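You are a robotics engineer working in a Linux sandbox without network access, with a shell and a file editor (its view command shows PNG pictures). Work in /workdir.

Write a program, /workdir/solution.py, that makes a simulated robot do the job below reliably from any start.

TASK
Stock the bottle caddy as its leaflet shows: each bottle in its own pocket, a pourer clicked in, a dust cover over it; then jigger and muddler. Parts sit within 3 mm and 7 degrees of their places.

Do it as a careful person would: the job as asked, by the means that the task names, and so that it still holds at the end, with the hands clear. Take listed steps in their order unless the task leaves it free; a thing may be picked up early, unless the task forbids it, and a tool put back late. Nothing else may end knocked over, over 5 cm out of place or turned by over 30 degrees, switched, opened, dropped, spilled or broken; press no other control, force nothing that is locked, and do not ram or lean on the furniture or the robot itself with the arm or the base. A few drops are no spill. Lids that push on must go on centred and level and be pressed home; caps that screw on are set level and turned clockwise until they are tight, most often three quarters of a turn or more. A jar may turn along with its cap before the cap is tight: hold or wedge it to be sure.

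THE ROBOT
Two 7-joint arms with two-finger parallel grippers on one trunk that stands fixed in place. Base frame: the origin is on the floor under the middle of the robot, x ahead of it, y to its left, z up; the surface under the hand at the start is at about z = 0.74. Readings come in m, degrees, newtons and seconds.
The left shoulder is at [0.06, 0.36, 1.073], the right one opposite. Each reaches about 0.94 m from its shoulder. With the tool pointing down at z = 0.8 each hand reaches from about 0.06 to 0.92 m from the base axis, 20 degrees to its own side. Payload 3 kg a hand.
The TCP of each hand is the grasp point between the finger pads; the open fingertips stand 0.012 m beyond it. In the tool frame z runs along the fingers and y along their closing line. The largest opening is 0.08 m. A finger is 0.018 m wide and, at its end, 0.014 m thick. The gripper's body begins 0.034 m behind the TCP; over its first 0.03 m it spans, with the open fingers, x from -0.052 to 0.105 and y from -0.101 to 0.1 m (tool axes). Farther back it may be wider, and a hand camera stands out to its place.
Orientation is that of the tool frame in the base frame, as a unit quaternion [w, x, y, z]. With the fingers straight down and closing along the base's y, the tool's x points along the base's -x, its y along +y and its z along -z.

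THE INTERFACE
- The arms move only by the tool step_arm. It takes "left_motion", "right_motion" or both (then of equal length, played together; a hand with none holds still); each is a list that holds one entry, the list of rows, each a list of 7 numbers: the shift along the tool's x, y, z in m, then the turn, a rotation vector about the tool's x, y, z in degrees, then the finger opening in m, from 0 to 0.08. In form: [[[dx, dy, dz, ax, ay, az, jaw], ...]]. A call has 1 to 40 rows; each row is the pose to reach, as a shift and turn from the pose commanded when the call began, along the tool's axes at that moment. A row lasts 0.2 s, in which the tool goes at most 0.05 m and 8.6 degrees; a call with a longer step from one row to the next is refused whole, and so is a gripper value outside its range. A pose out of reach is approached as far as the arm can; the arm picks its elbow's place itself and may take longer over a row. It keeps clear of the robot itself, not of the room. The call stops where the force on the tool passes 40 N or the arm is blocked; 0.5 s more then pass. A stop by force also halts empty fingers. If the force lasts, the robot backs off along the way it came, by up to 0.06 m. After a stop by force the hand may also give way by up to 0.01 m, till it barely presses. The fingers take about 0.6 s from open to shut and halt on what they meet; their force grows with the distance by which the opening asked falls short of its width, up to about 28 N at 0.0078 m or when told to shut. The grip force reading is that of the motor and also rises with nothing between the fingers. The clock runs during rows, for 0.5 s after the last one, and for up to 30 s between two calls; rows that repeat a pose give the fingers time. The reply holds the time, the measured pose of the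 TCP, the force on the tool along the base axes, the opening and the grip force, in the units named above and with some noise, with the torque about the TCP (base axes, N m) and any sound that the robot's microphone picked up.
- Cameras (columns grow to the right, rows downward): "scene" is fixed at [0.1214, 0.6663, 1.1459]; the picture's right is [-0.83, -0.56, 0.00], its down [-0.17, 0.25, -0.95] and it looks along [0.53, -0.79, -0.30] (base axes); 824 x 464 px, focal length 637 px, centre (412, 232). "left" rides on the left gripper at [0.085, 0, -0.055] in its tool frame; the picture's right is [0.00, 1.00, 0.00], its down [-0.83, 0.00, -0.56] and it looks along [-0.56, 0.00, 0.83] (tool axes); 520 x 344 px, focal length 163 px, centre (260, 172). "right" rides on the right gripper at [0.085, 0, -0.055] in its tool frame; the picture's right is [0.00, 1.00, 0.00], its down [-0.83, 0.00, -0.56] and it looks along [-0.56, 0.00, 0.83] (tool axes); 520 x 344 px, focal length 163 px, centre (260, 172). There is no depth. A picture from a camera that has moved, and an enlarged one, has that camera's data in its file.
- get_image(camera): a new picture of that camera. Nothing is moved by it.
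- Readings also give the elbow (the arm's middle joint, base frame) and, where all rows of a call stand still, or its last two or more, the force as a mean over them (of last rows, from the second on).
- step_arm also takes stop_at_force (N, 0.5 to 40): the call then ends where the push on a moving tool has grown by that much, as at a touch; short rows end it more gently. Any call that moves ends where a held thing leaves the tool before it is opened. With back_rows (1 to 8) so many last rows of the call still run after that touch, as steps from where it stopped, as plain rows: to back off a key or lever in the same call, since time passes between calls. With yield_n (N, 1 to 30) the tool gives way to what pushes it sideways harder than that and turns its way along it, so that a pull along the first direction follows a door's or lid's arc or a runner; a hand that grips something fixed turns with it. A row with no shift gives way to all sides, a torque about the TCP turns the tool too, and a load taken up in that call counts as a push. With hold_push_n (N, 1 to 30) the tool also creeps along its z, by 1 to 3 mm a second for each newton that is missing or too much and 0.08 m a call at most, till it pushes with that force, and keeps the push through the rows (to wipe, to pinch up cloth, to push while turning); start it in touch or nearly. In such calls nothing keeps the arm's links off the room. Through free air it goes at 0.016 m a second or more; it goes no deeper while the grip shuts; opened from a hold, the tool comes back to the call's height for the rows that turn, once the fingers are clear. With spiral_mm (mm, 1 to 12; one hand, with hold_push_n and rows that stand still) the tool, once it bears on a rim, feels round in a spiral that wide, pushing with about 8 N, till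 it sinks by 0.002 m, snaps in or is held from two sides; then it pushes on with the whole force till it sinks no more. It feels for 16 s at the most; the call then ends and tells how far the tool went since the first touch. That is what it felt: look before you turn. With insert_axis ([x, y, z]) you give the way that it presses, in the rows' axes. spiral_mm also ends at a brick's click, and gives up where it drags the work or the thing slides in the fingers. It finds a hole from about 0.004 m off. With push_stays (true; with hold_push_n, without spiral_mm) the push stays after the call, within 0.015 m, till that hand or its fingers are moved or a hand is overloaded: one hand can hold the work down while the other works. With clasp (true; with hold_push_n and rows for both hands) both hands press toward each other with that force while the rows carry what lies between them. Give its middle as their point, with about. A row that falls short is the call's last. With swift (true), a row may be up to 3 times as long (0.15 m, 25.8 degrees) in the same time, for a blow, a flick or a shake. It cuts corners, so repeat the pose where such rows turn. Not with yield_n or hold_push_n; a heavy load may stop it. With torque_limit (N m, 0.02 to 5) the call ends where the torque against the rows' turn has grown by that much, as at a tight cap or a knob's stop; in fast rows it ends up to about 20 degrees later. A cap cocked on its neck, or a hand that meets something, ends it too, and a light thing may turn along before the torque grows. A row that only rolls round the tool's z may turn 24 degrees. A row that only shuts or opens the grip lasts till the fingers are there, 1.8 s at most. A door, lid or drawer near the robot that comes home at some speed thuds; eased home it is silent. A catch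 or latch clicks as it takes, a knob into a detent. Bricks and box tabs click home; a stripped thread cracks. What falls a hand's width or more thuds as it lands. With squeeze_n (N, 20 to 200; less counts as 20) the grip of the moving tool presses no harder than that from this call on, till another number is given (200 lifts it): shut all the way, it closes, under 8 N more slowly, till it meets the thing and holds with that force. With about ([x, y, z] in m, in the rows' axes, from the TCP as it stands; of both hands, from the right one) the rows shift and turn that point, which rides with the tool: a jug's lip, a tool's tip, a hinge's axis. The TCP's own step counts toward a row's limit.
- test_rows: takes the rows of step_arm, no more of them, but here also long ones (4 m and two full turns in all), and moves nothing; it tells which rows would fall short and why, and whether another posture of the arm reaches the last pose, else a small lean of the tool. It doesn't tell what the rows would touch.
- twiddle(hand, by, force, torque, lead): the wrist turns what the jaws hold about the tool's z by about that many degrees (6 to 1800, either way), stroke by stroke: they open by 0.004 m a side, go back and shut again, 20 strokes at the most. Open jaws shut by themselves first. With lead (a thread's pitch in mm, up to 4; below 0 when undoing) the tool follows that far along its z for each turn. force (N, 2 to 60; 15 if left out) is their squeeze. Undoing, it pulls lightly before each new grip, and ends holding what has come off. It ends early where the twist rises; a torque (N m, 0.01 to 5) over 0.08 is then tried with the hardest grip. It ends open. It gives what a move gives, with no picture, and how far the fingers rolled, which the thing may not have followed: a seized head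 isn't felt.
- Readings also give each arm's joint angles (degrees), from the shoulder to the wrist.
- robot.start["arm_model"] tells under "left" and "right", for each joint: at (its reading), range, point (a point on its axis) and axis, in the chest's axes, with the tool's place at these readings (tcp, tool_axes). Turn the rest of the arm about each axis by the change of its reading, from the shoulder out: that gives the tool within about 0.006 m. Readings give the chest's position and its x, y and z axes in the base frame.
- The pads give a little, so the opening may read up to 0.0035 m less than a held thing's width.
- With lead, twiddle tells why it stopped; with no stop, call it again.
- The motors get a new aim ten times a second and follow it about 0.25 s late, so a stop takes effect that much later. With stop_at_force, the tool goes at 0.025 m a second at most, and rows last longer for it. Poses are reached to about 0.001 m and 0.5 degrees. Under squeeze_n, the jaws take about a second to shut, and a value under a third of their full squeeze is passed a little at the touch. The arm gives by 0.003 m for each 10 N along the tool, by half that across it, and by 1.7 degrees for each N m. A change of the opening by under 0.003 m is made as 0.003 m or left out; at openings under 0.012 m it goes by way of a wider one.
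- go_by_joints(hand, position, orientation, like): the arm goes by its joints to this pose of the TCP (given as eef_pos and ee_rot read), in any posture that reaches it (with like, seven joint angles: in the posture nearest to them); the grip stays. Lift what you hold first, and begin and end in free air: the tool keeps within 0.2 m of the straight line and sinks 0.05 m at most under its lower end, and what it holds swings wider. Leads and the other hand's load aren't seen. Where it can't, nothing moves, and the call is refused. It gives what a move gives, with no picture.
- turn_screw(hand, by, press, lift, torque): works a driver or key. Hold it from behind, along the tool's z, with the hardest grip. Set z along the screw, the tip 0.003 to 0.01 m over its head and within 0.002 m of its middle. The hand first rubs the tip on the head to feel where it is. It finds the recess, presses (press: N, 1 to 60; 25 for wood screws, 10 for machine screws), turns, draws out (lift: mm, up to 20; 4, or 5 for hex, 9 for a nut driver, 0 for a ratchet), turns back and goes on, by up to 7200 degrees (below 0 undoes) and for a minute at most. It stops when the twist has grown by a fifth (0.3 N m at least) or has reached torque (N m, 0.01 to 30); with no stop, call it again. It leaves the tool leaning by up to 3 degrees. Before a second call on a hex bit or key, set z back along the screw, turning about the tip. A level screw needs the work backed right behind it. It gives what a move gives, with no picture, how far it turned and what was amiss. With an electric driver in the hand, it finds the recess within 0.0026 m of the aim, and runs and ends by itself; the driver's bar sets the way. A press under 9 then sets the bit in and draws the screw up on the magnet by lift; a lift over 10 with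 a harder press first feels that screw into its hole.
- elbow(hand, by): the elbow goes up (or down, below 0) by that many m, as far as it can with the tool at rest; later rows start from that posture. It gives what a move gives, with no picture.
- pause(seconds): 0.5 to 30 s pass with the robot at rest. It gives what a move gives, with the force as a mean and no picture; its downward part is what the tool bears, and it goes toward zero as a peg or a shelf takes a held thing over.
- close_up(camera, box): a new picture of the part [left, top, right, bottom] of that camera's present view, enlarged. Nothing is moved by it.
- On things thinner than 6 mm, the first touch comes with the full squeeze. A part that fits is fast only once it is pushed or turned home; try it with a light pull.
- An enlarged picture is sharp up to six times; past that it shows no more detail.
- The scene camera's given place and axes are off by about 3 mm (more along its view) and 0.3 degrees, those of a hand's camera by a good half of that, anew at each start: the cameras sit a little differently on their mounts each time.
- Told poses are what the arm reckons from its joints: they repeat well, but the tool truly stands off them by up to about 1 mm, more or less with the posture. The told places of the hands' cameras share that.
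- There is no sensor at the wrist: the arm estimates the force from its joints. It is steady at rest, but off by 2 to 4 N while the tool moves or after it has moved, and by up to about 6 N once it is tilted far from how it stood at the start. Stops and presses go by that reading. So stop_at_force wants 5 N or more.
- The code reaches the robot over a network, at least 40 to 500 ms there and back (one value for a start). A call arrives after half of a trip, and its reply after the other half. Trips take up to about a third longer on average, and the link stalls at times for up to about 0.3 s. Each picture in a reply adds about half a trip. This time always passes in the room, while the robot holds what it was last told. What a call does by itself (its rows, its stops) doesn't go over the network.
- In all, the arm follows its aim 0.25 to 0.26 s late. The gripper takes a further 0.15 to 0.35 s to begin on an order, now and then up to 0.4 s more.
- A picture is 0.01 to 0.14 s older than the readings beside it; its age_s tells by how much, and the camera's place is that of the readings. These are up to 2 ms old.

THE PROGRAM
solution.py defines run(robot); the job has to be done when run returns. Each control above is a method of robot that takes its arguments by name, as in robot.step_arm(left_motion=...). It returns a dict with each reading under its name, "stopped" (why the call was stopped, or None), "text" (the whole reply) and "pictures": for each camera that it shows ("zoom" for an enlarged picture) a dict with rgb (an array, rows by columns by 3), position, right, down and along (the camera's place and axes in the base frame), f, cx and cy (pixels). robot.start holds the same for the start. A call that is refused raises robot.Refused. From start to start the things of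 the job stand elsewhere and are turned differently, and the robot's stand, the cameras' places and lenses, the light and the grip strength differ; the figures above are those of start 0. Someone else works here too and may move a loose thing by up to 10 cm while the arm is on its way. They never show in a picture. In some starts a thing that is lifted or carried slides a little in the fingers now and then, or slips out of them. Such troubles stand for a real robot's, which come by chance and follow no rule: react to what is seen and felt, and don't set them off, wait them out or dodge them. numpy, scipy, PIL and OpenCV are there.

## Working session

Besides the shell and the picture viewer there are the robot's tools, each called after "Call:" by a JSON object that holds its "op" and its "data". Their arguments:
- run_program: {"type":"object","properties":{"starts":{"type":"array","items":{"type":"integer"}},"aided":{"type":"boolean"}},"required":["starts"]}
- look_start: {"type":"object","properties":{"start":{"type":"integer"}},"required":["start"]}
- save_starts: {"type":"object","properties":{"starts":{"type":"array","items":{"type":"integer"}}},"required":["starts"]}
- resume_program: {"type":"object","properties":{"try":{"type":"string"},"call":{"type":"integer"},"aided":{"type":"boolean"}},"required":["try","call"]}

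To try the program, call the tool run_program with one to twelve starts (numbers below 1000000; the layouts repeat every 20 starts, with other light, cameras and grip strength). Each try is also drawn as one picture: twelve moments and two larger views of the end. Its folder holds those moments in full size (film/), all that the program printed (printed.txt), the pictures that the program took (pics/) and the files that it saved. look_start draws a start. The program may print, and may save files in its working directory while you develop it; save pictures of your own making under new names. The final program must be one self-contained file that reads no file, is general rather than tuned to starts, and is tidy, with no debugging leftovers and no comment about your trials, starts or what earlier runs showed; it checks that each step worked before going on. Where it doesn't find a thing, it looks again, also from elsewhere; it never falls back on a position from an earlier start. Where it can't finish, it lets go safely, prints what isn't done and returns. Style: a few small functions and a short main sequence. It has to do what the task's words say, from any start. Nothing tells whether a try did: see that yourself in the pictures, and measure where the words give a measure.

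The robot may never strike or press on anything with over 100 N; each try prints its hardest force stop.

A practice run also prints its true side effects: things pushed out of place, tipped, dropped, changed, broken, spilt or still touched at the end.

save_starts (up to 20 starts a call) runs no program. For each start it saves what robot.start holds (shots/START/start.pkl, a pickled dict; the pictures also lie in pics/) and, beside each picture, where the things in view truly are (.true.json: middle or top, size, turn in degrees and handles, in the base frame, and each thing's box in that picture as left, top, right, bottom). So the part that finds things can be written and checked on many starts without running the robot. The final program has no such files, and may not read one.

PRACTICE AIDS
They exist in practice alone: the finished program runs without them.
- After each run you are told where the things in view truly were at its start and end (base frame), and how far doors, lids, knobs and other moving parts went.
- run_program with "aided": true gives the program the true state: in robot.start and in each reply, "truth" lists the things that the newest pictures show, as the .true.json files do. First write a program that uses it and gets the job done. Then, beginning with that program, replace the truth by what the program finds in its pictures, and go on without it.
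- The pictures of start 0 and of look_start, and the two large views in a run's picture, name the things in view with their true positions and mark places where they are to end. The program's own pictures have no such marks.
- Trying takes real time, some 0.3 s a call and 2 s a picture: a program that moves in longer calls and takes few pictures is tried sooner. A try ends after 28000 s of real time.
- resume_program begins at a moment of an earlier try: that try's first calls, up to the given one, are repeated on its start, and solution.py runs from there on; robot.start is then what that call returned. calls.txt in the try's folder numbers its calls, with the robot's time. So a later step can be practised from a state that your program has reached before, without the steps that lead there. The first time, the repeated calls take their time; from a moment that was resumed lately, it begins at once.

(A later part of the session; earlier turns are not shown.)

```bash
cd /workdir && cat src/g_survey.py src/h_plan.py
```

```text
# ---------------------------------------------------------------- the survey of the table

STOCK = {"cover": 4, "banana": 1, "curacao": 1, "cacao": 1, "jigger": 1, "muddler": 1, "pourer": 4, "rum": 1}
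OVERVIEWS = {"left": shift(0.45, 0.33, 1.2) @ DOWN, "right": shift(0.45, -0.25, 1.2) @ DOWN}
STATIONS = {  # where the hands take pictures: offset from the caddy, and turn about the vertical
    "right": [(-0.14, -0.26, 0.3, 0), (0, -0.18, 0.3, 0), (-0.14, -0.05, 0.32, 0),
              (-0.05, 0, 0.23, -75), (-0.05, 0, 0.23, 75), (-0.05, -0.05, 0.23, 150)],
    "left": [(-0.14, 0.3, 0.32, 0), (0, 0.3, 0.32, 0), (-0.14, 0.1, 0.32, 0), (-0.1, 0.12, 0.23, -75), (-0.1, 0.12, 0.23, 75)],
}


class Bench:
    """The robot's arms and all that they know to be on the table."""

    def __init__(self, robot):
        self.robot, self.arms, self.things = robot, [Arm(robot, side) for side in STATIONS], []
        self.random, self.calibrated, self.in_doubt = np.random.default_rng(0), False, True
        self.tried = []  # the tool poses of earlier grasps

    def other(self, arm):
        return self.arms[arm is self.arms[0]]

    def all(self, kind):
        return [thing for thing in self.things if thing.kind == kind]

    def one(self, kind):
        if not self.all(kind):
            raise Missing(f"the {kind} is not to be seen")
        return self.all(kind)[0]

    def loose(self):
        return [thing for thing in self.things if thing.kind in STOCK and not thing.stocked]

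    def doubts(self, poses):
        """An extra cost for tool poses like those that were tried before."""
        return sum(4 * (length(poses[:, :3, 3] - pose[:3, 3]) < 0.01) * (abs(poses - pose).max((1, 2)) < 0.2) for pose in self.tried)

    def space(self, arm=None, *without):
        """The room as an arm finds it while the other one waits."""
        solids = [solid for thing in self.things if thing not in without for solid in thing.solids()]
        return Space(solids + (self.other(arm).berth_solids if arm else []))

    def move(self, thing, pose):
        """Notes a thing's new pose; what is stocked goes with the caddy."""
        for carried in self.things:
            if thing.kind == "caddy" and carried.stocked:
                carried.pose = pose @ inv(thing.pose) @ carried.pose
        thing.pose = pose

    @property
    def corner(self):
        """Where the back wall and the right wall meet."""
        return self.one("table").pose[:2, 3] + (0.55, -0.02) if self.all("table") else (2, -1)


def find_fixture(bench, kind, views, places, turns, **options):
    """Finds a large thing anew."""
    poses = shift(places.reshape(-1, 1, 3)) @ turn(Z, turns)
    for value, pose in search(bench.one(kind).shape if bench.all(kind) else SHAPES[kind], poses, views, **options):
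        note(kind, round(value, 2), pose[:2, 3].round(3))
        if value > FAIR and bench.all(kind):
            bench.move(bench.one(kind), pose)
        elif value > FAIR:
            bench.things.append(Thing(kind, pose))


def find_table(bench, views, corner, depth, width):
    """Finds the table's corner within some distances of a guess."""
    places = grid(np.arange(-depth, depth, 0.004), np.arange(-width, width, 0.004)) + (*corner[:2], 0)
    find_fixture(bench, "table", views, places, [0])
    bench.arms[0].set_berth(max(bench.corner[1] + 0.17, -0.5))


def overview(bench):
    """Finds the caddy, the leaflets and the table's corner from high up."""
    views = []
    for arm in reversed(bench.arms):
        go(bench, arm, shift(bench.random.uniform(-0.02, 0.02, (5, 3))) @ OVERVIEWS[arm.side])
        views.append(arm.look())
    places = grid(np.arange(0.35, 1, 0.005), np.arange(-0.45, 0.3, 0.005))
    find_fixture(bench, "caddy", views, places, np.arange(-15, 16, 3), keep=2000)
    x, y = bench.one("caddy").pose[:2, 3]
    for view in views:
        view.balance(grid(x + np.arange(-0.22, 0.1, 0.01), y + np.arange(-0.35, 0.45, 0.01)))
    for kind, offset in (("leaflet", 0), ("other leaflet", 0.7)):
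        places = grid(x + np.arange(0.04, 0.22, 0.005), y + offset + np.arange(-0.2, 0.2, 0.005))
        find_fixture(bench, kind, views, places, np.arange(-8, 9, 2))
    if not bench.calibrated:
        find_table(bench, views, (x - 0.23, y - 0.425), 0.13, 0.175)


def tour(bench, arm):
    """Enlarged pictures of the table from several sides; those of the empty caddy tell how the camera sits."""
    caddy, views, of_caddy = bench.one("caddy"), [], []
    origin = shift(caddy.pose[:3, 3])
    tiles = [apply(origin, np.array(rectangle(270, 330, 20, x, y)) / 1000) for x in (-155, 100) for y in (-290, 0, 290)]
    for *offset, yaw in STATIONS[arm.side][:3 if bench.calibrated else None]:
        station = origin @ shift(offset + bench.random.uniform(-0.01, 0.01, 3)) @ turn(Z, yaw) @ DOWN
        if go(bench, arm, shift(np.outer(np.arange(0, 0.4, 0.05), arm.berth[:3, 3] - station[:3, 3])) @ station):
            nearby = [tile for tile in tiles if length(tile.mean(0) - arm.pose[:3, 3]) < 0.44]
            views += [arm.look(tile) for tile in nearby if arm.sees(tile.mean(0), arm.pose)]
            if abs(offset[1]) < 0.2:
                of_caddy.append(arm.look(caddy.cloud()))
    if of_caddy:
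        bench.move(caddy, fit(caddy.shape, caddy.pose, of_caddy, resting(caddy.shape, caddy.pose), 0.006, not bench.calibrated))
    return views


def lying(kind, step=15):
    """Poses of a thing lying with its middle over the origin."""
    cloud = SHAPES[kind].cloud()
    radius, middle = length(cloud[:, :2]).max(), cloud[:, 2].max() / 2
    return turn(Z, np.arange(0, 360, step)) @ shift(-middle, 0, radius) @ turn(Y, 90)


def end_over_end(kind):
    return shift(SHAPES[kind].cloud()[:, 2].max() * Z) @ turn(X, 180)


def attitudes(kind, fallen):
    """The poses in which a thing rests over the origin, at first or after a fall. A cover looks alike both ways up."""
    if kind == "pourer":
        return np.array([dipped(pose, dip) for pose in lying(kind) for dip in DIPS if dip >= 0])
    return np.array([np.eye(4)] + [*lying(kind)] * fallen + [end_over_end(kind)] * (fallen and kind == "jigger"))


def near(points, middle, reach):
    return length((points - middle)[..., :2]) < reach


def floor_places(bench, step=0.004):
    """Where on the table, the block and the caddy's plate another thing could be."""
    (front, right), y = bench.one("table").pose[:2, 3], bench.one("caddy").pose[1, 3]
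    places = grid(front + np.arange(0.003, 0.53, step), np.arange(right + 0.008, y + 0.48, step)).reshape(-1, 3)
    places[:, 2] = bench.space().heights(places)[:, 0]
    return places[places[:, 2] < TABLE + 0.017]


def missing(bench, kind):
    clicked = [thing for thing in bench.all("spout") if thing.stocked and kind == "pourer"]
    return STOCK[kind] - len(bench.all(kind) + clicked)


def candidates(bench, kind, views, middle, reach, fallen, refuted=(), count=1):
    """The things of a kind, not yet known, that may be within some reach of a place, with their scores."""
    stands = [apply(block.pose, [np.divide(MUDDLER_STAND, 1000)]) for block in bench.all("block") if kind == "muddler"]
    places = np.concatenate([floor_places(bench), *stands])
    places = places[near(places, middle, reach)]
    for thing in [*bench.loose(), *refuted]:
        places = places[~near(places, thing.middle(), 0.022)]
    matches = search(SHAPES[kind], shift(places[:, None]) @ attitudes(kind, fallen), views, count) if len(places) else []
    note(kind, [(round(v, 2), p[:3, 3].round(3)) for v, p in matches])
    return {Thing(kind, pose): value for value, pose in matches if value > HINT}


def inspect(bench, thing):
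    """Looks at a doubtful thing from above all that may stand near it. It is found there or close by, or else forgotten."""
    reach = max(0.035, 0 if thing.stands() else thing.shape.cloud()[:, 2].max() / 2.2)
    try:
        views = two_views(bench, [surroundings(thing.cloud(), reach - 0.01)], TABLE + 0.22)
    except Trouble:
        views = []
    bench.things.remove(thing)
    rivals = [thing, *candidates(bench, thing.kind, views, thing.middle(), reach, True)] if views else []
    values = [locate(rival, views) * (1.1 if rival is thing else 1) for rival in rivals]
    if any(values):
        bench.things.append(rivals[np.argmax(values)])
    return any(values)


def take_stock(bench, views, middle, reach, sure=SURE):
    """Finds the missing things within some reach of a place, at first only as they should stand."""
    refuted = []
    for fallen in (False, False, True, True):
        doubtful = []
        for kind in STOCK:
            if missing(bench, kind):
                found = candidates(bench, kind, views, middle, reach, fallen, refuted, missing(bench, kind))
                bench.things += found
                doubtful += [thing for thing, value in found.items() if value < sure or fallen]
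        refuted += [thing for thing in doubtful if not inspect(bench, thing)]


def survey(bench):
    """Looks at the whole table: for the things that are known again, then for those that are missing."""
    overview(bench)
    views = [view for arm in bench.arms for view in tour(bench, arm)]
    if not bench.calibrated:
        find_table(bench, views, bench.one("table").pose[:, 3], 0.02, 0.06)
    others = copy.copy(bench)
    others.things = [thing for thing in bench.things if thing not in bench.loose() + bench.all("block")]
    places = floor_places(others)
    find_fixture(bench, "block", views, places[places[:, 2] < TABLE + 0.001], np.arange(-24, 25, 4), keep=1500)
    for thing in bench.loose():
        shape = SHAPES[thing.kind]
        pose = fit(shape, thing.pose, views, resting(shape, thing.pose))
        note("again", thing, score(shape, pose, views))
        if score(shape, pose, views) > SURE:
            thing.pose = pose
        else:
            inspect(bench, thing)
    take_stock(bench, views, np.zeros(3), np.inf)
    bench.calibrated, bench.in_doubt = True, False


def two_views(bench, clouds, height):
    """Pictures of some clouds of points from two sides, with the tool at some height, by the arm that gets there best."""
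    points = np.concatenate(clouds)
    top = np.r_[points.mean(0)[:2], points[:, 2].max()]
    stands = shift(np.r_[top[:2], height] + [(0, 0, 0), (-0.04, 0, 0.04), (-0.12, 0, 0.06)])
    poses = (stands[:, None, None] @ SPINS[:, None] @ turn(Y, [0, -30]) @ DOWN).reshape(-1, 4, 4)
    alike, far, pairs = 4 * (poses[:, :3, 1] @ poses[:, :3, 1].T) ** 2, 40 * length(poses[:, :3, 3] - stands[0, :3, 3]), []
    for arm in bench.arms:
        space, sights = bench.space(arm), np.linspace(top, (poses @ arm.lens.told)[:, :3, 3], 30, axis=1)[:, 1:]
        costs, joints = rate(arm, space, poses, arm.width, rise=0.03, margin=-1)
        costs += far + 4 * (space.intrusions(sights)[:, 1] > 0) + [0 if arm.sees(points.mean(0), pose) else 9 for pose in poses]
        firsts = costs + abs(joints - arm.joints).max(1) / 100
        costs = firsts[:, None] + costs + alike + abs(joints[:, None] - joints).max(2) / 100
        pair = list(np.unravel_index(np.argmin(costs), costs.shape))
        pairs.append((costs.min(), arm, poses[pair], joints[pair]))
    cost, arm, poses, joints = min(pairs, key=lambda pair: pair[0])
    if not np.isfinite(cost):
        raise Trouble("no way to have a close look")
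    views = []
    for pose, posture in zip(poses, joints):
        travel(bench, arm, pose, posture)
        views += [arm.look(cloud) for cloud in clouds]
    return views


def look_around(bench, middle):
    """Enlarged pictures of a piece of the table."""
    quarters = [np.array(rectangle(150, 150, 30, x, y)) / 1000 for x in (-65, 65) for y in (-65, 65)]
    return two_views(bench, np.add(quarters, (*middle[:2], TABLE)), TABLE + 0.27)


def seek(bench, thing):
    """Looks for a thing round the place that it has left."""
    views, count = look_around(bench, thing.middle()), len(bench.things)
    bench.things.remove(thing)
    take_stock(bench, views, thing.middle(), 0.14)
    if len(bench.things) < count:
        raise Lost(f"the {thing.kind} is gone")


def comb(bench, kinds):
    """Goes over the table piece by piece, from the block on, for as long as a thing of these kinds is missing."""
    pieces = grid(bench.one("table").pose[0, 3] + np.array([0.09, 0.26, 0.42]), bench.corner[1] + np.arange(0.12, 0.9, 0.18))
    start = apply(bench.one("caddy").pose, [(0.07, -0.27, 0)])[0]
    for middle in sorted(pieces.reshape(-1, 3), key=lambda middle: length(middle - start)):
        if any(missing(bench, kind) for kind in kinds) and near(floor_places(bench), middle, 0.1).mean() > 0.01:
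            with contextlib.suppress(Trouble):
                take_stock(bench, look_around(bench, middle), middle, 0.14, np.inf)

# ---------------------------------------------------------------- choosing an arm and a grip

class Grip:
    """Ways to hold a thing at one place: tool poses in its frame for several tilts from its axis (mm, degrees)."""

    def __init__(self, height, width, tilts, cost=0, play=14, lift=0, side=0, skew=0):
        tilts = np.unique([*tilts, *np.negative(tilts)])
        self.width, self.jaw, self.costs = width / 1000, (width + play) / 1000, cost + abs(tilts) / 40
        places = np.outer(np.sign(tilts), (lift, 0, 0)) + (0, side, height)
        self.poses = shift(places / 1000) @ turn(X, skew) @ turn(Y, tilts) @ DOWN
        self.leeway = 0.004 if lift < 9 else 0.006  # how far short of its pose the hand may stop

    def varied(self, random):
        """The grip with the hand turned a little in several ways."""
        varied, turns = copy.copy(self), turn(random.uniform(-9, 9, (16, len(self.poses), 3)), 1)
        varied.poses, varied.costs = (self.poses @ turns).reshape(-1, 4, 4), np.tile(self.costs, len(turns))
        return varied


UPRIGHT, LEVEL, ACROSS = (0, 15, 30, 45), (60, 75, 90), (45, 60, 75, 90, 105, 120, 135)
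GRIPS = {
    **dict.fromkeys(BOTTLES, [Grip(143, 25, UPRIGHT, play=22)]),
    "cover": [Grip(45, 32, UPRIGHT + LEVEL, 0.5), Grip(36, 32, UPRIGHT), Grip(45, 32, UPRIGHT + LEVEL, 1.5, play=8)],
    "jigger": [Grip(66, 42, UPRIGHT[:3])],
    "muddler": [Grip(118, 22, UPRIGHT)],
    "pourer": [Grip(28, 25, (45, 60, 75), lift=4), Grip(28, 25, (45, 60, 75), 1, play=7, lift=4)],
}


def from_the_side(*places):
    """Grips across a thing at some heights, widths and costs, also raised so that the hand can lean."""
    return [Grip(height, width, ACROSS, cost + extra, 10, lift) for height, width, cost in places for lift, extra in ((4, 0), (9.5, 4))]


ROUGH_GRIPS = {  # these serve only to bring a thing that is far, hemmed in or lying to a better place
    **dict.fromkeys(BOTTLES, [Grip(142, 25, (45, 60), 2, play=22, lift=5), Grip(80, 48, LEVEL, 3),
                              *from_the_side((50, 48, 5), (15, 48, 7), (141, 25, 7))]),
    "cover": [Grip(48, 32, (45, 60), 3, lift=5), Grip(36, 32, LEVEL, 3), Grip(14, 32, (120, 135), 3),
              Grip(30, 60, (90,), 6, skew=90), *from_the_side((8, 32, 5), (52, 32, 5))],
    "jigger": [Grip(66, 42, (45, 60), 3), Grip(30, 24, LEVEL, 3, play=26, lift=4), Grip(8, 36, (120, 135), 3),
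               *from_the_side((8, 36, 5), (66, 42, 5))],
    "muddler": [Grip(122, 22, (60,), 2), Grip(75, 18, LEVEL, 3, lift=4), *from_the_side((12, 24, 6), (45, 24, 5), (85, 17, 5), (122, 22, 6))],
    "pourer": [  # by its collar, cork or spout, square or askew, and raised so that the hand can lean
        Grip(height, width, tilts, cost + extra, 8, lift, side * sign, skew * sign)
        for height, width, tilts, cost, side, skew in [
            (28, 25, ACROSS, 0, 0, 0), (11, 19, ACROSS[2:], 1, 0, 0), (48, 9, ACROSS[2:5], 7, 0, 0), (27, 29, ACROSS, 2, -1.5, 30),
            (14, 30, ACROSS, 4, 4, 30), (46, 32, ACROSS[:6], 8, -3.5, 30), (16, 39, ACROSS, 2, 5.5, 62)]
        for sign in ((-1, 1) if skew else (1,)) for lift, extra in ((4, 0), (6, 1.5), (9.5, 6))],
}
DETOUR = 6  # the cost of handling a thing once more

# One arm takes a thing with a grasp and brings it to a goal, once the blockers are out of the way.
Plan = collections.namedtuple("Plan", "cost arm thing grip grasp joints blockers goal")


def cheapest(plans):
    return min(filter(None, plans), key=lambda way: way.cost, default=None)


def best_spins(arm, space, frame, grasps, jaw, hurdles=(), extras=0):
    """For each grasp of a thing at a pose the best turn about its axis: cost, grasp, joint angles, hurdles met."""
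    turned = (SPINS @ grasps[:, None]).reshape(-1, 4, 4)
    costs, joints = rate(arm, space, frame @ turned, jaw)
    usable, met = np.isfinite(costs), np.zeros((len(turned), len(hurdles)), bool)
    points = np.concatenate([apply(frame @ turned[usable], hand(jaw)), arm.links(joints[usable])], 1)
    for k, hurdle in enumerate(hurdles):
        close = hurdle.intrusions(points)
        met[usable, k] = close[:, 1] > 0
        costs[usable] += np.where(close[:, 1], DETOUR + np.minimum(close[:, 0], 3), np.minimum(crowding(close), DETOUR / 2))
    costs = costs.reshape(len(grasps), -1) + extras
    best = costs.argmin(1) + len(SPINS) * np.arange(len(grasps))
    return costs.min(1), turned[best], joints[best], met[best]


def best_placings(arm, space, goal, grasps, jaw):
    """The same for putting a thing down. A lying one should keep its underside, or it will roll away."""
    return best_spins(arm, space, goal, grasps, jaw, extras=0 if goal[2, 2] > 0.7 else abs(SPIN_ANGLES) / 20)


def picks(bench, thing, pose, grips):
    """The ways to take a thing that rests at a pose, the best first."""
    near = [other for other in bench.loose() if other is not thing
            and length(other.pose[:3, 3] - pose[:3, 3]) < 0.22 + other.cloud()[:, 2].max() - TABLE]
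    hurdles, ways = [Space(other.solids()) for other in near], []
    for arm in bench.arms:
        space = bench.space(arm, thing, *near)
        for grip in grips:
            costs, grasps, joints, met = best_spins(arm, space, pose, grip.poses, grip.jaw, hurdles)
            costs += grip.costs + bench.doubts(pose @ grasps)
            ways += [Plan(costs[k], arm, thing, grip, grasps[k], joints[k], list(itertools.compress(near, met[k])), None)
                     for k in np.flatnonzero(np.isfinite(costs))]
    return sorted(ways, key=lambda way: way.cost)


def any_picks(bench, thing):
    """All ways to take a thing; in a tight spot also with the hand a little askew."""
    grips = GRIPS[thing.kind] + ROUGH_GRIPS[thing.kind]
    return picks(bench, thing, thing.pose, grips) or picks(bench, thing, thing.pose, [grip.varied(bench.random) for grip in grips])


def plan(bench, ways, goal):
    """The best of these ways to take a thing that also brings it to a goal, if there is one."""
    best, spaces = None, {arm: bench.space(arm, ways[0].thing) for arm in {way.arm for way in ways}}
    for way in itertools.takewhile(lambda way: not best or way.cost < best.cost, ways):
        cost = way.cost + best_placings(way.arm, spaces[way.arm], goal, way.grasp[None], way.grip.jaw)[0][0]
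        if np.isfinite(cost):
            best = cheapest([best, way._replace(cost=cost, goal=goal)])
    return best


def free_places(bench, thing):
    """Bare places on the table, the roomiest first, away from its edge, from where the thing was and from all that lies."""
    caddy, (front, right) = bench.one("caddy").pose[:3, 3], bench.one("table").pose[:2, 3]
    places = grid(np.arange(front + 0.06, caddy[0] + 0.05, 0.02), right + np.arange(0.12, 0.75, 0.02)).reshape(-1, 3)
    space, others = bench.space(None, thing), [other for other in bench.loose() if not other.stands() and other is not thing]
    room = cv2.distanceTransform(np.uint8(space.levels[..., 0] <= TABLE), cv2.DIST_L2, 5)[tuple(space.cells(places).T[::-1])] * space.CELL
    value = np.minimum(room, 0.1) + 0.6 * np.minimum(places[:, 0] - front, 0.16) - 0.03 * length(places - thing.pose[:3, 3])
    for other in others:
        value -= np.maximum(0, (0.16 if other.kind == "pourer" else 0.22) - length(places - other.pose[:3, 3]))
    for haunt in thing.haunts:
        value -= np.maximum(0, 0.1 - length(places - haunt))
    value[(room < 0.045) | (length(places - thing.pose[:3, 3]) < 0.05)] = -np.inf
    while np.isfinite(value.max()):
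        best = places[np.argmax(value)]
        yield best
        value[length(places - best) < 0.07] = -np.inf


def stopovers(bench, thing, goal):
    """Sets of poses in which to put a thing down, each with the goal and grips of its next move.

    A fallen thing that can't be stood up at once is laid down so that it can."""
    places, grips = [shift(place) for place in itertools.islice(free_places(bench, thing), 8)], GRIPS[thing.kind]
    for place in places:
        yield place @ (lying("pourer", 45) if thing.kind == "pourer" else np.eye(4)[None]), goal, grips[:1]
    if thing.kind != "pourer" and not thing.stands():
        for place in places:
            yield place @ lying(thing.kind, 45), place, grips + ROUGH_GRIPS[thing.kind]


def detour(bench, thing, goal):
    """A way to put a thing down elsewhere, so that it can go on to the goal from there (None: just out of the way)."""
    ways = any_picks(bench, thing)
    for stops, target, grips in stopovers(bench, thing, goal) if ways else []:
        options = []
        for way in filter(None, (plan(bench, ways, stop) for stop in stops)):
            onward = way._replace(cost=0, blockers=[]) if target is None else plan(bench, picks(bench, thing, way.goal, grips), target)
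            if onward and not onward.blockers:
                options.append(way._replace(cost=way.cost + onward.cost + DETOUR / 2))
        if options:
            return cheapest(options)


def first_move(bench, things, goal, depth=3):
    """What to do first so that one of these things gets to the goal (None: just out of the way)."""
    way = None if goal is None else cheapest(plan(bench, picks(bench, thing, thing.pose, GRIPS[thing.kind]), goal) for thing in things)
    if way is None or way.blockers:
        way = cheapest([way, *(detour(bench, thing, goal) for thing in things)])
    if way is None and goal is not None:
        return first_move(bench, things, None, depth)
    if way and way.blockers and depth:
        return first_move(bench, way.blockers, None, depth - 1)
    if way is None or any(blocker.kind != "pourer" for blocker in way.blockers):  # pourers that bar each other may be nudged
        raise Lost(f"no way to take the {things[0].kind}")
    return way


def hemmed_in(bench):
    """The small things that will be much harder to take once the bottles stand in the caddy."""
    pockets, later = apply(bench.one("caddy").pose, np.divide([*POCKETS.values()], 1000)), copy.copy(bench)
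    later.things = bench.things + [Thing(kind, shift(pocket + height * Z), stocked=True)
                                   for pocket in pockets for kind, height in (("rum", 0), ("cover", 0.16))]
    things = [thing for thing in bench.loose() if thing.kind not in BOTTLES and length(pockets - thing.pose[:3, 3]).min() < 0.15]
    costs = [[min((way.cost for way in any_picks(state, thing)), default=np.inf) for state in (bench, later)] for thing in things]
    return [thing for thing, (now, then) in zip(things, costs) if then > now + DETOUR / 2]


def next_move(bench, kind, goal):
    if kind not in [thing.kind for thing in bench.loose()]:
        comb(bench, [kind])
    things = [thing for thing in bench.loose() if thing.kind == kind]
    if not things:
        raise Missing(f"no {kind} is to be seen")
    hemmed = hemmed_in(bench) if not any(thing.stocked for thing in bench.things) else []
    return first_move(bench, hemmed, None) if hemmed else first_move(bench, things, goal)
```

```bash
cd /workdir && cat src/b_shapes.py src/c_sight.py
```

```text
# ---------------------------------------------------------------- the shapes of the things

class Shape:
    """The edges and colours by which a thing is known, and the space that it fills."""

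    def __init__(self):
        self.edges = np.zeros((0, 13))  # point, tangent, the normals of both faces, whether drawn by colour or shade
        self.limbs = np.zeros((0, 8))   # slices of round surfaces: middle, step along the axis, radius, slope
        self.discs = []                 # slices that can hide other edges: middle, radius
        self.spots = []                 # point, colour
        self.solids = []                # convex clouds of points

    def lathe(self, profile, drawn=(), at=(0, 0, 0), step=7):
        """Adds a round body. The profile's (height, radius) go up its outside and down its inside."""
        profile = np.array([(profile[0][0], 0), *profile, (profile[-1][0], 0)]) / 1000
        at, steps = np.array(at) / 1000, np.diff(profile, axis=0)
        for k, (height, radius) in enumerate(profile[1:-1]):
            before, after = unit(steps[k]), unit(steps[k + 1])
            if before[0] * after[1] - before[1] * after[0] < 1e-6:
                self.rim(at + height * Z, Z, radius, before, after, k in drawn, step)
                self.discs.append((at + height * Z, radius))
            if steps[k + 1][0] > 0:
                self.tube(at + height * Z, at + profile[k + 2][0] * Z, radius, profile[k + 2][1], step)
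        return self

    def rim(self, middle, axis, radius, before, after, drawn, step):
        """Adds a circular edge between two stretches of a profile."""
        count = max(10, int(2000 * np.pi * radius / step))
        out = turn(axis, np.arange(count) * 360 / count)[:, :3, 1]
        self.edges = np.r_[self.edges, np.c_[middle + radius * out, np.cross(axis, out) * 2 * np.pi * radius / count,
                                             before[0] * out - before[1] * axis, after[0] * out - after[1] * axis, [drawn] * count]]
        return self

    def tube(self, start, end, first, last, step):
        span = length(end - start)
        count = int(np.ceil(1000 * span / step))
        share = (np.arange(count)[:, None] + 0.5) / count
        self.limbs = np.r_[self.limbs, np.c_[start + share * (end - start), [(end - start) / count] * count,
                                             first + share * (last - first), [(last - first) / span] * count]]
        out = turn(Z, np.arange(0, 360, 30))[:, :3, 0]
        self.solids.append(np.r_[start + first * out, end + last * out])
        return self

    def slab(self, corners, thickness=0, step=12):
        """Adds a plate, given its upper face's corners counterclockwise."""
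        corners = np.array(corners) / 1000
        for a, b in zip(corners, np.roll(corners, -1, 0)):
            count = int(np.ceil(1000 * length(b - a) / step))
            points = a + (np.arange(count)[:, None] + 0.5) / count * (b - a)
            for depth, face in ((0, Z), (thickness / 1000, -Z)):
                rest = [*(b - a) / count, *face, *np.cross(unit(b - a), Z), 0]
                self.edges = np.r_[self.edges, np.c_[points - depth * Z, [rest] * count]]
        self.solids.append(corners)
        return self

    def cloud(self):
        return np.concatenate(self.solids)

    def sketch(self):
        """The shape with a third of its outline, for a quick search."""
        sketch = copy.copy(self)
        sketch.edges, sketch.limbs = self.edges[::3], self.limbs[::3]
        return sketch

    def top(self, height):
        """The shape with only the outline above a height."""
        top = copy.copy(self)
        top.edges, top.limbs = (rows[rows[:, 2] > height] for rows in (self.edges, self.limbs))
        return top

    def turned(self, spin):
        """The shape turned about its axis."""
        turned = copy.copy(self)
        turned.edges, turned.limbs = (np.c_[apply(spin, rows[:, :count].reshape(-1, 3)).reshape(-1, count), rows[:, count:]]
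                                      for rows, count in ((self.edges, 12), (self.limbs, 6)))
        return turned

    def holding(self, other, place):
        """The shape as it looks with another one standing at a place."""
        both = copy.copy(self)
        both.edges, both.limbs = (np.r_[mine, theirs + np.pad(place, (0, theirs.shape[1] - 3))]
                                  for mine, theirs in ((self.edges, other.edges), (self.limbs, other.limbs)))
        both.discs = self.discs + [(middle + place, radius) for middle, radius in other.discs]
        both.spots = [spot for spot in self.spots if length((spot[0] - place)[:2]) > 0.01]
        both.spots += [(point + place, colour) for point, colour in other.spots]
        return both

    def paint(self, colour, *points):
        self.spots += [(np.array(point) / 1000, colour) for point in points]
        return self

    def outline(self, eyes):
        """Points, tangents and visibility of the edges that show from each eye (all in the shape's frame)."""
        eyes, edges, limbs = eyes[:, None], self.edges, self.limbs
        first, second = (dot(edges[:, k:k + 3], eyes - edges[:, :3]) > 0 for k in (6, 9))
        shown = [(first != second) | (first & (edges[:, 12] > 0))]
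        points, tangents = ([np.broadcast_to(edges[:, k:k + 3], (*first.shape, 3))] for k in (0, 3))
        axis, sight = unit(limbs[:, 3:6]), eyes - limbs[:, :3]
        across = sight - dot(sight, axis)[..., None] * axis
        cos = ((limbs[:, 6] + limbs[:, 7] * dot(sight, axis)) / (length(across) + 1e-9))[..., None]
        for side in (-1, 1):
            out = cos * unit(across) + side * np.sqrt(np.clip(1 - cos ** 2, 0, 1)) * np.cross(axis, unit(across))
            points.append(limbs[:, :3] + limbs[:, 6:7] * out)
            tangents.append((axis + limbs[:, 7:8] * out) * length(limbs[:, 3:6])[:, None])
            shown.append(abs(cos[..., 0]) < 1)
        points, tangents, shown = (np.concatenate(part, 1) for part in (points, tangents, shown))
        rays = eyes - points
        for middle, radius in self.discs:
            way = (middle[2] - points[..., 2]) / (rays[..., 2] + 1e-12)
            shown &= (way < 1e-3) | (length(points + way[..., None] * rays - middle) > radius - 0.0002)
        return points, tangents, shown


def rectangle(depth, width, z, x=0, y=0):
    return [(x + a * depth / 2, y + b * width / 2, z) for a, b in ((-1, -1), (1, -1), (1, 1), (-1, 1))]


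def on_axis(*heights):
    return [(0, 0, height) for height in heights]


def ring(foot, top, radius):
    """The profile of a socket with a chamfered mouth."""
    return [(foot, radius), (top, radius), (top - 2.5, radius - 2.4), (foot, radius - 2.4)]


def bottle(colour, drawn, *heights):
    profile = [(0, 24), (36, 24), (39, 24), (88, 24), (90, 24), (100.5, 24), (126, 12.4), (155, 12.4),
               (155, 15.5), (160, 15.5), (160, 10.2), (140, 10.2)]
    return Shape().lathe(profile, drawn).paint(colour, *on_axis(*heights))


BOTTLES = ("rum", "cacao", "banana", "curacao")
POCKETS = dict(zip(BOTTLES, [(38.1, y, 16) for y in (111, 37, -37, -111)]))
SEATS = {**POCKETS, "jigger": (-45, 74, 16), "muddler": (-45, -74, 16)}
MUDDLER_STAND = (60, 0, 10)


def caddy():
    shape = Shape().slab(rectangle(146.7, 302.1, 16), 14.6)
    for (x, y, z), colour in zip(POCKETS.values(), ("white", None, "yellow", "blue")):
        shape.lathe(ring(z, 47.8, 28.2), (1,), (x, y, 0), 9).paint("dark", (x, y, 43))
        if colour:
            shape.slab(rectangle(13.6, 56.5, z, 1.4, y), step=6).paint(colour, (1.4, y - 25, z), (1.4, y + 25, z))
    shape.lathe(ring(16, 24, 21.2), (1,), (*SEATS["jigger"][:2], 0))
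    return shape.lathe(ring(16, 50, 15.5), (1,), (*SEATS["muddler"][:2], 0))


def block():
    shape = Shape().slab(rectangle(168.3, 109, 10), 10)
    for x, y in itertools.product((-50, 5), (-28, 28)):
        shape.lathe(ring(10, 27.7, 13.7), (1,), (x, y, 0))
    shape.lathe(ring(10, 39.6, 17.5), (1,), (*MUDDLER_STAND[:2], 0))
    return shape.paint("wood", *itertools.product((-76, -22, 34, 76), (-46, 46), [10]))


def leaflet():
    shape = Shape().slab([(0, -211, 2), (149, -211, 266), (149, 211, 266), (0, 211, 2)])
    shape.solids = [np.array(rectangle(4, 422, min(1.78 * x + 6, 266), x)) / 1000 for x in range(2, 200, 4)]
    return shape.paint("white", *[(x, y, 1.78 * x) for x in (8, 60, 140) for y in (-200, 200)])


def table():
    """The front right corner of the table. Walls stand at its right and back; its left part belongs to another job."""
    shape = Shape().slab(rectangle(543, 900, 0, 271.5, 450), step=10)
    shape.edges = shape.edges[(shape.edges[:, :2] < (0.54, 0.89)).all(1)]
    shape.solids = np.array([rectangle(2000, 300, 2000, 0, -168), rectangle(300, 3000, 2000, 700, 1000),
                             rectangle(290, 200, 80, 175, 935), rectangle(500, 700, 260, 280, 1380)]) / 1000
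    return shape.paint("any", (250, 250, 0))


def pourer(cork):
    """A pourer as far as it looks the same from all sides, given its cork's profile."""
    profile = [(1, 5.7), *cork, (22, 8.2), (22, 12), (27, 12.5), (32, 12.3), (35.3, 10.4), (35.3, 4.4)]
    shape = Shape().lathe(profile, (len(cork) + 2, len(cork) + 5), step=3).tube(0.0353 * Z, 0.054 * Z, 0.0044, 0.0037, 3)
    shape.solids += Shape().tube(0.054 * Z, 0.074 * Z, 0.004, 0.01, 3).solids
    return shape.paint("black", *on_axis(4, 10, 16)).paint("light", *on_axis(28))


def spout():
    """A pourer as it looks close up: with fins on its cork, and a spout that is bent toward x."""
    fins = [corner for height in (6.3, 11.3, 16.3) for corner in ((height - 1.3, 5.7), (height, 8.8), (height + 0.7, 5.7))]
    start, knee, tip = np.array([(0.5, 0, 54), (2.4, 0, 63.4), (7.6, 0, 73.3)]) / 1000
    shape = pourer([*fins, (19.5, 8.2)]).tube(start, knee, 0.0037, 0.0032, 1.5).tube(knee, tip, 0.0032, 0.0025, 1.5)
    return shape.rim(tip, unit(tip - knee), 0.0025, (1, 0), (0, -1), True, 0.6)


SHAPES = {
    "rum": bottle("cream", (1, 4, 10), 45, 62, 80),
    "cacao": bottle("brown", (2, 3, 10), 20, 62, 105, 140),
    "banana": bottle("yellow", (2, 3, 10), 20, 62, 105, 140),
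    "curacao": bottle("blue", (2, 3, 10), 20, 62, 105, 140),
    "cover": Shape().lathe([(0, 16), (59.4, 15.7)], step=5).paint("red", *on_axis(8, 30, 52)),
    "jigger": Shape().lathe([(0, 17.8), (30, 9), (74.5, 20.5), (74.5, 19.3), (32, 8)], (2,), step=5)
                     .paint("brass", *on_axis(8, 30, 55)),
    "muddler": Shape().lathe([(0, 12), (34, 12.2), (85, 7.8), (125, 10.9), (135, 7)], step=5)
                      .paint("beech", *on_axis(45, 70, 95, 122)),
    "pourer": pourer([(6, 8.2)]),
    "spout": spout(),
    "caddy": caddy(),
    "block": block(),
    "leaflet": leaflet(),
    "other leaflet": leaflet(),
    "table": table(),
}

# ---------------------------------------------------------------- finding things in pictures

COLOURS = {  # ranges of log(red / green), log(blue / green) and log(brightness)
    "red": ((0.7, 3), (-1.1, -0.1), (3, 6)),
    "brown": ((0.35, 1.05), (-1, -0.2), (0, 3.7)),
    "yellow": ((0.13, 0.45), (-4, -1.2), (3.4, 6)),
    "blue": ((-3, -0.1), (0.15, 3), (2.5, 6)),
    "brass": ((0.15, 0.9), (-4, -0.9), (2.8, 6)),
    "wood": ((0.16, 0.4), (-1.1, -0.4), (3.7, 6)),
    "beech": ((0.35, 0.52), (-1.5, -0.85), (3.4, 6)),
    "dark": ((0.05, 0.55), (-0.55, -0.05), (0, 3.8)),
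    "black": ((-0.02, 0.21), (-0.36, -0.04), (0, 3.4)),
    "white": ((-0.05, 0.15), (-0.3, 0), (4.7, 6)),
    "light": ((-0.1, 0.35), (-1, 0.1), (3.7, 6)),
    "cream": ((0, 0.16), (-0.42, -0.13), (3.5, 6)),
    "any": ((-9, 9), (-9, 9), (0, 9)),
}
GREY = np.array([0.06, -0.17, 0])  # the table's colour
HINT, FAIR, SURE = 0.06, 0.08, 0.15  # the scores from which a thing may be there, a large one is there, any one is there
ALIKE = 0.12  # the least likeness at which a close picture shows a thing
DIPS = {0: 1, 16: 0.92, -8: 0.85}  # the angles by which a lying pourer may dip its spout, and how readily each is believed


def sample(image, pixels):
    """The image's values at pixel places, zero outside it."""
    flat = (pixels.reshape(-1, 2) - 0.5).astype(np.float32)
    padded = np.pad(flat, ((0, -len(flat) % 512), (0, 0))).reshape(-1, 512, 2)
    values = cv2.remap(image, padded, None, cv2.INTER_LINEAR)
    return values.reshape(-1, *image.shape[2:])[:len(flat)].reshape(*pixels.shape[:-1], *image.shape[2:])


def edge_field(rgb):
    """Thin ridges along all edges, about 1 high; their two parts tell the doubled angle of the edge's normal."""
    image = cv2.GaussianBlur(rgb.astype(np.float32), (0, 0), 1)
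    gx, gy = cv2.Scharr(image, -1, 1, 0), cv2.Scharr(image, -1, 0, 1)
    xx, yy, xy = dot(gx, gx), dot(gy, gy), dot(gx, gy)
    strength = np.sqrt(xx + yy) + 1e-6
    peak = cv2.dilate(strength, np.ones((3, 3)))
    rise = peak - cv2.erode(strength, np.ones((7, 7)))
    gain = (strength / peak) ** 6 * (rise / peak) ** 2 * rise ** 2 / (rise ** 2 + (3 * np.percentile(strength, 30)) ** 2)
    return np.dstack([xx - yy, 2 * xy]) * (gain / strength ** 2)[..., None]


class Camera:
    """How a camera truly sits on its mount, and its colour cast."""

    def __init__(self):
        self.mount, self.cast = np.eye(4), np.zeros(3)


class View:
    """One picture, with what is worked out from it."""

    def __init__(self, picture, camera):
        self.camera, self.rgb, self.f = camera, picture["rgb"], picture["f"]
        self.centre, self.size = np.array([picture["cx"], picture["cy"]]), self.rgb.shape[1::-1]
        self.told = np.r_[np.array([picture[key] for key in ("right", "down", "along", "position")]).T, [[0, 0, 0, 1]]]
        self.edges = edge_field(self.rgb)
        self.soft_edges = 2 * cv2.GaussianBlur(self.edges, (0, 0), 1.6)
        red, green, blue = np.log(cv2.GaussianBlur(self.rgb, (0, 0), 0.8) + np.float32(6)).transpose(2, 0, 1)
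        self.tones = np.dstack([red - green, blue - green, (red + green + blue) / 3])

    @property
    def pose(self):
        return self.told @ self.camera.mount

    def pixels(self, points):
        """Where points in the camera's frame show, and whether that is inside the picture."""
        pixels = self.centre + self.f * points[..., :2] / np.maximum(points[..., 2:], 0.01)
        return pixels, ((pixels > 2) & (pixels < np.subtract(self.size, 2))).all(-1)

    def project(self, points):
        return self.pixels((points - self.pose[:3, 3]) @ self.pose[:3, :3])

    def tones_at(self, points):
        pixels, inside = self.project(points)
        return sample(self.tones, pixels) - self.camera.cast, inside

    def balance(self, points):
        """Corrects the camera's colour cast by points that lie mostly on the bare table."""
        tones, inside = self.tones_at(points)
        self.camera.cast += (np.median(tones[inside], 0) - GREY) * (1, 1, 0)

    def takes_in(self, middles, radius):
        """Whether any of a ball round each of these points is in the picture."""
        local, half = (middles - self.pose[:3, 3]) @ self.pose[:3, :3], np.divide(self.size, 2)
        return (abs(self.pixels(local)[0] - half) < half + self.f * radius / np.maximum(local[:, 2:], 0.01)).all(1)

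    def outline(self, shape, poses):
        """The shape's edges at these poses: points in the camera's frame, pixels, normals, lengths in pixels."""
        local = inv(self.pose) @ poses
        points, tangents, shown = shape.outline(inv(local)[:, :3, 3])
        pixels, inside = self.pixels(apply(local, points))
        along = self.pixels(apply(local, points + tangents))[0] - pixels
        return apply(local, points), pixels, unit(along)[..., ::-1] * (1, -1), length(along) * (shown & inside)


def edge_match(field, pixels, normals):
    x, y = np.moveaxis(normals, -1, 0)
    return np.clip(dot(sample(field, pixels), np.stack([x * x - y * y, 2 * x * y], -1)), -1, 1)


def edge_evidence(view, shape, poses):
    _, pixels, normals, spans = view.outline(shape, poses)
    return dot(spans, edge_match(view.soft_edges, pixels, normals)) / 30, spans.sum(-1) / 30


def colour_evidence(view, shape, poses):
    tones, inside = view.tones_at(apply(poses, np.array([point for point, _ in shape.spots])))
    excess = (tones - np.clip(tones, *np.transpose([COLOURS[name] for _, name in shape.spots], (2, 0, 1)))) / (0.07, 0.12, 0.2)
    return dot(inside, np.exp(-dot(excess, excess))), inside.sum(-1)


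def agreement(evidence, shape, poses, views):
    """The share of the shape's outline or colours that the pictures bear out at each pose."""
    tally, cloud = np.zeros((2, len(poses))), shape.cloud()
    middles, radius = apply(poses, cloud.mean(0)[None])[:, 0], length(cloud - cloud.mean(0)).max()
    for view in views:
        near = np.flatnonzero(view.takes_in(middles, radius))
        for start in range(0, len(near), 1000):
            part = near[start:start + 1000]
            tally[:, part] += evidence(view, shape, poses[part])
    return tally[0] / (tally[1] + 1)


def score(shape, pose, views):
    edges, colours = (agreement(evidence, shape, pose[None], views)[0] for evidence in (edge_evidence, colour_evidence))
    return edges * np.sqrt(colours)


def likeness(shape, pose, views):
    """Like the score, but by the outline alone: close up, the hand's shadow changes colours."""
    return agreement(edge_evidence, shape, pose[None], views)[0]


def best_fit(shape, poses, views, freedom):
    """Fits a shape from each of some poses, and gives the best likeness and its pose."""
    fits = [fit(shape, pose, views, freedom, 0.002) for pose in poses]
    return max(((likeness(shape, pose, views), pose) for pose in fits), key=lambda match: match[0])


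def likeliest(shape, poses, views, count=3):
    """The few poses at which the outline matches best."""
    poses = poses.reshape(-1, 4, 4)
    return poses[np.argsort(-agreement(edge_evidence, shape, poses, views))[:count]]


def search(shape, poses, views, count=1, keep=25000):
    """The best matches of a shape near the given poses, best first: score and fitted pose."""
    poses = poses.reshape(-1, 4, 4)
    colours = agreement(colour_evidence, shape, poses, views)
    best = np.argsort(-colours)[:min(keep, (colours >= 0.35 * colours.max()).sum())]
    poses, found = poses[best], []
    values = agreement(edge_evidence, shape.sketch(), poses, views) * np.sqrt(colours[best])
    middles = apply(poses, shape.cloud().mean(0)[None])[:, 0]
    while len(found) < count + 3 and values.max() > 0:
        best = np.argmax(values)
        pose = fit(shape, poses[best], views, resting(shape, poses[best]))
        found.append((score(shape, pose, views), pose))
        values[length(middles - middles[best]) < 0.03] = 0
    return sorted(found, key=lambda match: -match[0])[:count]


def fit(shape, pose, views, freedom, reach=0.003, calibrate=False):
    """Draws the shape's outline onto the edges that lie within about `reach` of it.

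    Each row of freedom is a likely step (shift, turn in radians) in the shape's frame.
    With calibrate, the mount of the views' camera is fitted too."""
    mount = np.diag([0.002] * 3 + [0.003] * 3)[:6 * calibrate]
    gone = np.zeros(len(freedom) + len(mount))
    views = [view for view in views if view.outline(shape, pose[None])[3].any()] or views[:1]
    for spread in np.geomspace(reach, 0.0002, 10):
        weight, pull = np.eye(len(gone)), -gone
        for view in views:
            points, pixels, normals, spans = (part[0] for part in view.outline(shape, pose[None]))
            points, pixels, normals, spans = (part[spans > 0] for part in (points, pixels, normals, spans))
            if not len(points):
                continue
            scale = view.f / points[:, 2:]
            blur = np.maximum(spread * scale, 1)
            offsets = np.linspace(-2.5, 2.5, 41) * blur
            match = edge_match(view.edges, pixels[:, None] + offsets[..., None] * normals[:, None], normals[:, None])
            match = np.maximum(match, 0) ** 2 * np.exp(-0.5 * (offsets / blur) ** 2)
            trust = match.max(1) * np.minimum(spans, 8) / 8 / blur[:, 0] ** 2
            push = scale * np.c_[normals, -dot(normals, points[:, :2]) / points[:, 2]]
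            local = inv(view.pose) @ pose
            effect = np.c_[np.c_[push @ local[:3, :3], np.cross(points - local[:3, 3], push) @ local[:3, :3]] @ freedom.T,
                           -np.c_[push, np.cross(points, push)] @ mount.T]
            weight = weight + effect.T * trust @ effect
            pull = pull + effect.T * trust @ (dot(match, offsets) / (match.sum(1) + 1e-9))
        step = np.linalg.solve(weight, pull)
        gone += step
        pose = pose @ twist(step[:len(freedom)] @ freedom)
        views[0].camera.mount = views[0].camera.mount @ twist(step[len(freedom):] @ mount)
    return pose


def twist(step):
    return shift(step[:3]) @ turn(step[3:], np.degrees(1))


def freedom(frame, shifts, turns):
    """Likely steps along (mm) and about (degrees) the axes of a frame that is given in the shape's own."""
    axes = frame[:3, :3].T
    steps = np.block([[axes, np.zeros((3, 3))], [np.cross(frame[:3, 3], axes), axes]])
    return steps * np.r_[np.divide(shifts, 1000), np.radians(turns)][:, None]


def level_frame(pose, point):
    """An upright frame at a point of a lying thing, with its x along the thing."""
    return shift(apply(pose, [point])[0]) @ turn(Z, np.degrees(np.arctan2(pose[1, 2], pose[0, 2])))


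def resting(shape, pose):
    """The freedom of a thing that stands or lies on a level surface."""
    if abs(pose[2, 2]) > 0.7:
        return freedom(np.eye(4), (4, 4, 0), (0, 0, 4))
    return freedom(inv(pose) @ level_frame(pose, shape.cloud().mean(0)), (4, 4, 0.7), (0, 0, 4))


def dipped(pose, dip):
    """The pose of a lying pourer that has rocked on its collar."""
    return level_frame(pose, 0.03 * Z) @ turn(Y, 90 + dip) @ shift(-0.03 * Z)


def fit_pourer(pose, views):
    """Finds how a lying pourer dips and where its spout is bent to: likeness, pose and shape."""
    fits, roll = [], freedom(np.eye(4), (0, 0, 0), (0, 0, 15))
    for (dip, trust), spin in itertools.product(DIPS.items(), SPINS[::3]):
        start, shape = dipped(pose, dip), SHAPES["spout"].turned(spin)
        value, rolled = best_fit(shape, [start], views, np.r_[resting(shape, start), roll])
        upright = nearest_spin(rolled, start)
        fits.append((value * trust, upright, shape.turned(inv(upright) @ rolled)))
    return max(fits, key=lambda match: match[0])


def locate(thing, views):
    """Corrects the pose of a thing that close pictures show within a centimetre of it; gives the likeness, or else 0."""
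    shape, steps, pivot = SHAPES[thing.kind], np.arange(-0.01, 0.011, 0.002), shift(thing.middle())
    turns = turn(Z, [0] if thing.stands() else np.arange(-16, 17, 4))
    poses = shift(grid(steps, steps, 0).reshape(-1, 1, 3)) @ pivot @ turns @ inv(pivot) @ thing.pose
    value, pose = best_fit(shape, likeliest(shape, poses, views), views, resting(shape, thing.pose))
    if thing.kind == "pourer":
        value, pose, shape = fit_pourer(pose, views)
    note("spot", thing, value, pose)
    if value < ALIKE * (1.15 if thing.kind == "pourer" else 1.4):
        return 0
    thing.pose, thing.shape = pose, shape
    return value
```

```bash
cd /workdir && cat t61.py; cat ed.py; cat dig.sh; sed -n 1,200p mock.py | head -150; ls runs | tail -8
```

```text
__name__='x'; exec(open('epi.py').read())
S=SHAPES['spout']; out=[]
for d in sorted(glob.glob('runs/041_start30[0147]')):
    R=records(d)
    for a,r in zip(R,R[1:]):
        if r['n']-a['n']>9 or a['load'] or r['load'] or a['f']<500 or r['f']<500 or a['eef'][2,3]<1.0 or r['eef'][2,3]<1.0 or abs(a['eef']-r['eef']).max()<.3: continue
        V=[mkview(a),mkview(r)]; B=[t for t in r['truth'] if KIND.get(t['name']) in BOTTLES and t['centre'][2]>.83]
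        if not B: continue
        ray=lambda v,p:length(v.project(np.array([p]))[0][0]-np.array(v.size)/2)
        t=min(B,key=lambda t:sum(ray(v,[*t['centre'][:2],.93]) for v in V))
        if max(ray(v,[*t['centre'][:2],.93]) for v in V)>40 or any(c['name']=='dust cover' and c['centre'][2]>.9 for c in r['truth']): continue
        P=[p for p in r['truth']+a['truth'] if p['name']=='pourer' and length(np.subtract(p['centre'],t['centre'])[:2])<.01]
        val,pose=best_fit(S,shift(*t['centre'][:2],.894)@SPINS,V,freedom(np.eye(4),(1,1,2),(0,0,15)))
        out.append((bool(P),val,likeness(S.top(.034),pose,V),1000*length(pose[:3,3]+.037*Z-P[0]['centre']) if P else 0))
O=np.array(out); np.set_printoptions(precision=2,linewidth=150)
for g in (0,1): M=O[O[:,0]==g]; print(g,len(M),np.sort(M[:,1]),np.sort(M[:,2]),np.sort(M[:,3])[-4:],sep='\n')
def edit(p,*pairs):
    p='/workdir/src/'+p if '/' not in p else p; s=open(p).read()
    for a,b in pairs:
        if isinstance(a,tuple): i=s.index(a[0]); a=s[i:s.index(a[1],i) if a[1] else None]
        assert s.count(a)==1,(p,a[:60],s.count(a))
        s=s.replace(a,b)
    open(p,'w').write(s)
cat "$@" | sed -E 's/(po|co|ru|cu|ca|ba|ji|mu)[LR][0-9]+(,[lr][0-9]+)* //g; s/clock 0.0 //; s/MB [0-9]+ END//' | cut -c1-${W:-260}
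"""python3 mock.py [layouts] : runs the whole program on a kinematic mock, perception stubbed"""
import sys,glob,os
for f in sorted(glob.glob(os.environ.get('SRC','/workdir/src')+'/[a-z]_*.py'))+['devlog.py','devrun.py']: exec(compile(open(f).read(),f,'exec'))
Arm.look=_look
VERBOSE=len(sys.argv)>2; LINES=[]
def log(*a):
    LINES.append(' '.join(map(str,a)))
    if VERBOSE: print(*a,flush=True)
def swinglog(a,q):
    T=a.forward(np.linspace(a.joints,q,30))[0][:,:3,3]; u=unit(T[-1]-T[0]); d=T-T[0]
    if VERBOSE: print('     swing',a.side[0],(q-a.joints).round(0),'off %.2f sink %.2f'%(length(d-np.outer(d@u,u)).max(),min(T[0,2],T[-1,2])-T[:,2].min()),T[-1].round(2))
class Mock:
    class Refused(Exception): pass
    def __init__(s,n):
        s.start=pickle.load(open(f'/workdir/shots/{n}/start.pkl','rb')); s.state=dict(s.start); s.arms={k:Arm(s,k) for k in('left','right')}; s.snap=False
    def reply(s,text=''):
        for k,a in s.arms.items():
            s.state.update({k+'_eef_pos':a.pose[:3,3],k+'_ee_rot':np.roll(Rotation.from_matrix(a.pose[:3,:3]).as_quat(),1),k+'_joint angles':a.joints,k+'_gripper_width':a.width})
        return {**s.state,'stopped':None,'text':text}
    def go_by_joints(s,hand,position,orientation,like):
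        a=s.arms[hand]; swinglog(a,np.array(like)); a.pose=shift(position); a.pose[:3,:3]=Rotation.from_quat(np.roll(orientation,-1)).as_matrix(); a.joints=np.array(like); return s.reply()
    def step_arm(s,**k):
        side='left' if 'left_motion' in k else 'right'; a=s.arms[side]; rows=np.array(k[side+'_motion'][0]); P=a.pose
        d=np.diff(np.r_[np.zeros((1,7)),rows],axis=0); assert len(rows)<=40 and length(d[:,:3]).max()<=.05 and length(d[:,3:6]).max()<=8.6
        for r in (rows[len(rows)//2],rows[-1]):
            a.pose=P@shift(r[:3])@turn(r[3:6],1); q,ok=a.solve(a.pose[None],a.joints); a.joints=q[0]
        if not ok[0] and k.get('stop_at_force',0)<30: log('SHORT',side,a.pose[:3,3].round(3),q[0].round(0))
        a.width=rows[-1,6] or WIDTH[0]
        if k.get('stop_at_force',0)>30: return s.reply('heard: snap')
        return s.reply()
    def pause(s,seconds): return s.reply()
    def pic(s,camera):
        T=s.arms[camera].pose@s.arms[camera].lens.told
        return dict(rgb=np.random.randint(0,255,(34,52,3),np.uint8),f=16,cx=26,cy=17,right=T[:3,0],down=T[:3,1],along=T[:3,2],position=T[:3,3])
    def get_image(s,camera): return {'pictures':{camera:s.pic(camera)}}
    def close_up(s,camera,box): return {'pictures':{'zoom':s.pic(camera)}}
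WIDTH=[0]; _close=close_on
def close_on(arm,pose,grip,*a): WIDTH[0]=grip.width; return _close(arm,pose,grip,*a)
def fit(shape,pose,*a,**k): return pose
def score(*a): return .2
def likeness(*a): return .2
def likeliest(shape,poses,*a): poses=poses.reshape(-1,4,4); return poses[len(poses)//2][None][:0 if len(a)>1 else 1]
def search(shape,poses,views,*a,**k): poses=poses.reshape(-1,4,4); return [(.2,poses[len(poses)//2])]
def agreement(e,shape,poses,views): return np.ones(len(poses))
def empty_hands(b):
    if b.in_doubt and b.things: raise KeyboardInterrupt
def survey(b):
    b.in_doubt=False; b.things=[Thing(k,P) for k,P in pickle.load(open(f'v/things{N}.pkl','rb'))]; b.arms[0].set_berth(max(b.corner[1]+.17,-.5))
_see=see_spout; _work=work_spout; RNG=np.random.default_rng(1)
def see_spout(b,spout,bottle):
    _see(b,spout,bottle); spout.err=getattr(spout,'err',RNG.uniform(-180,180))
    spout.pose=shift(spout.pose[:3,3])@turn(Z,np.degrees(np.arctan2(*b.one('caddy').pose[1::-1,0]))-90-spout.err); return spout.err
_pinch=plan_pinch
def plan_pinch(b,spout,w): o=_pinch(b,spout,w); spout.err-=o[-1]; return o
if 'HOOK' in os.environ: exec(open(os.environ['HOOK']).read())
for N in eval(sys.argv[1]):
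    LINES.clear(); out=''
    try: run(Mock(N))
    except KeyboardInterrupt: pass
    for l in LINES:
        w=l.split()
        if l[0]=='#': out+=(' '+w[3][:2] if w[2]=='STOCK' else ' (%s%s%s)'%(w[3][:3],w[-2],w[2][5:]))+w[-4][0].upper()+w[-3][4:-2]
        elif w[0]=='pinch': out+=',%s%.0f'%(w[1][0],float(w[2]))
        elif w[0] in('EXC','END','SHORT','trouble'): out+=' '+l[-200:]
    print(N,out,flush=True)
040_start295
040_start298
041_start300
041_start301
041_start302
041_start304
041_start305
041_start307
```

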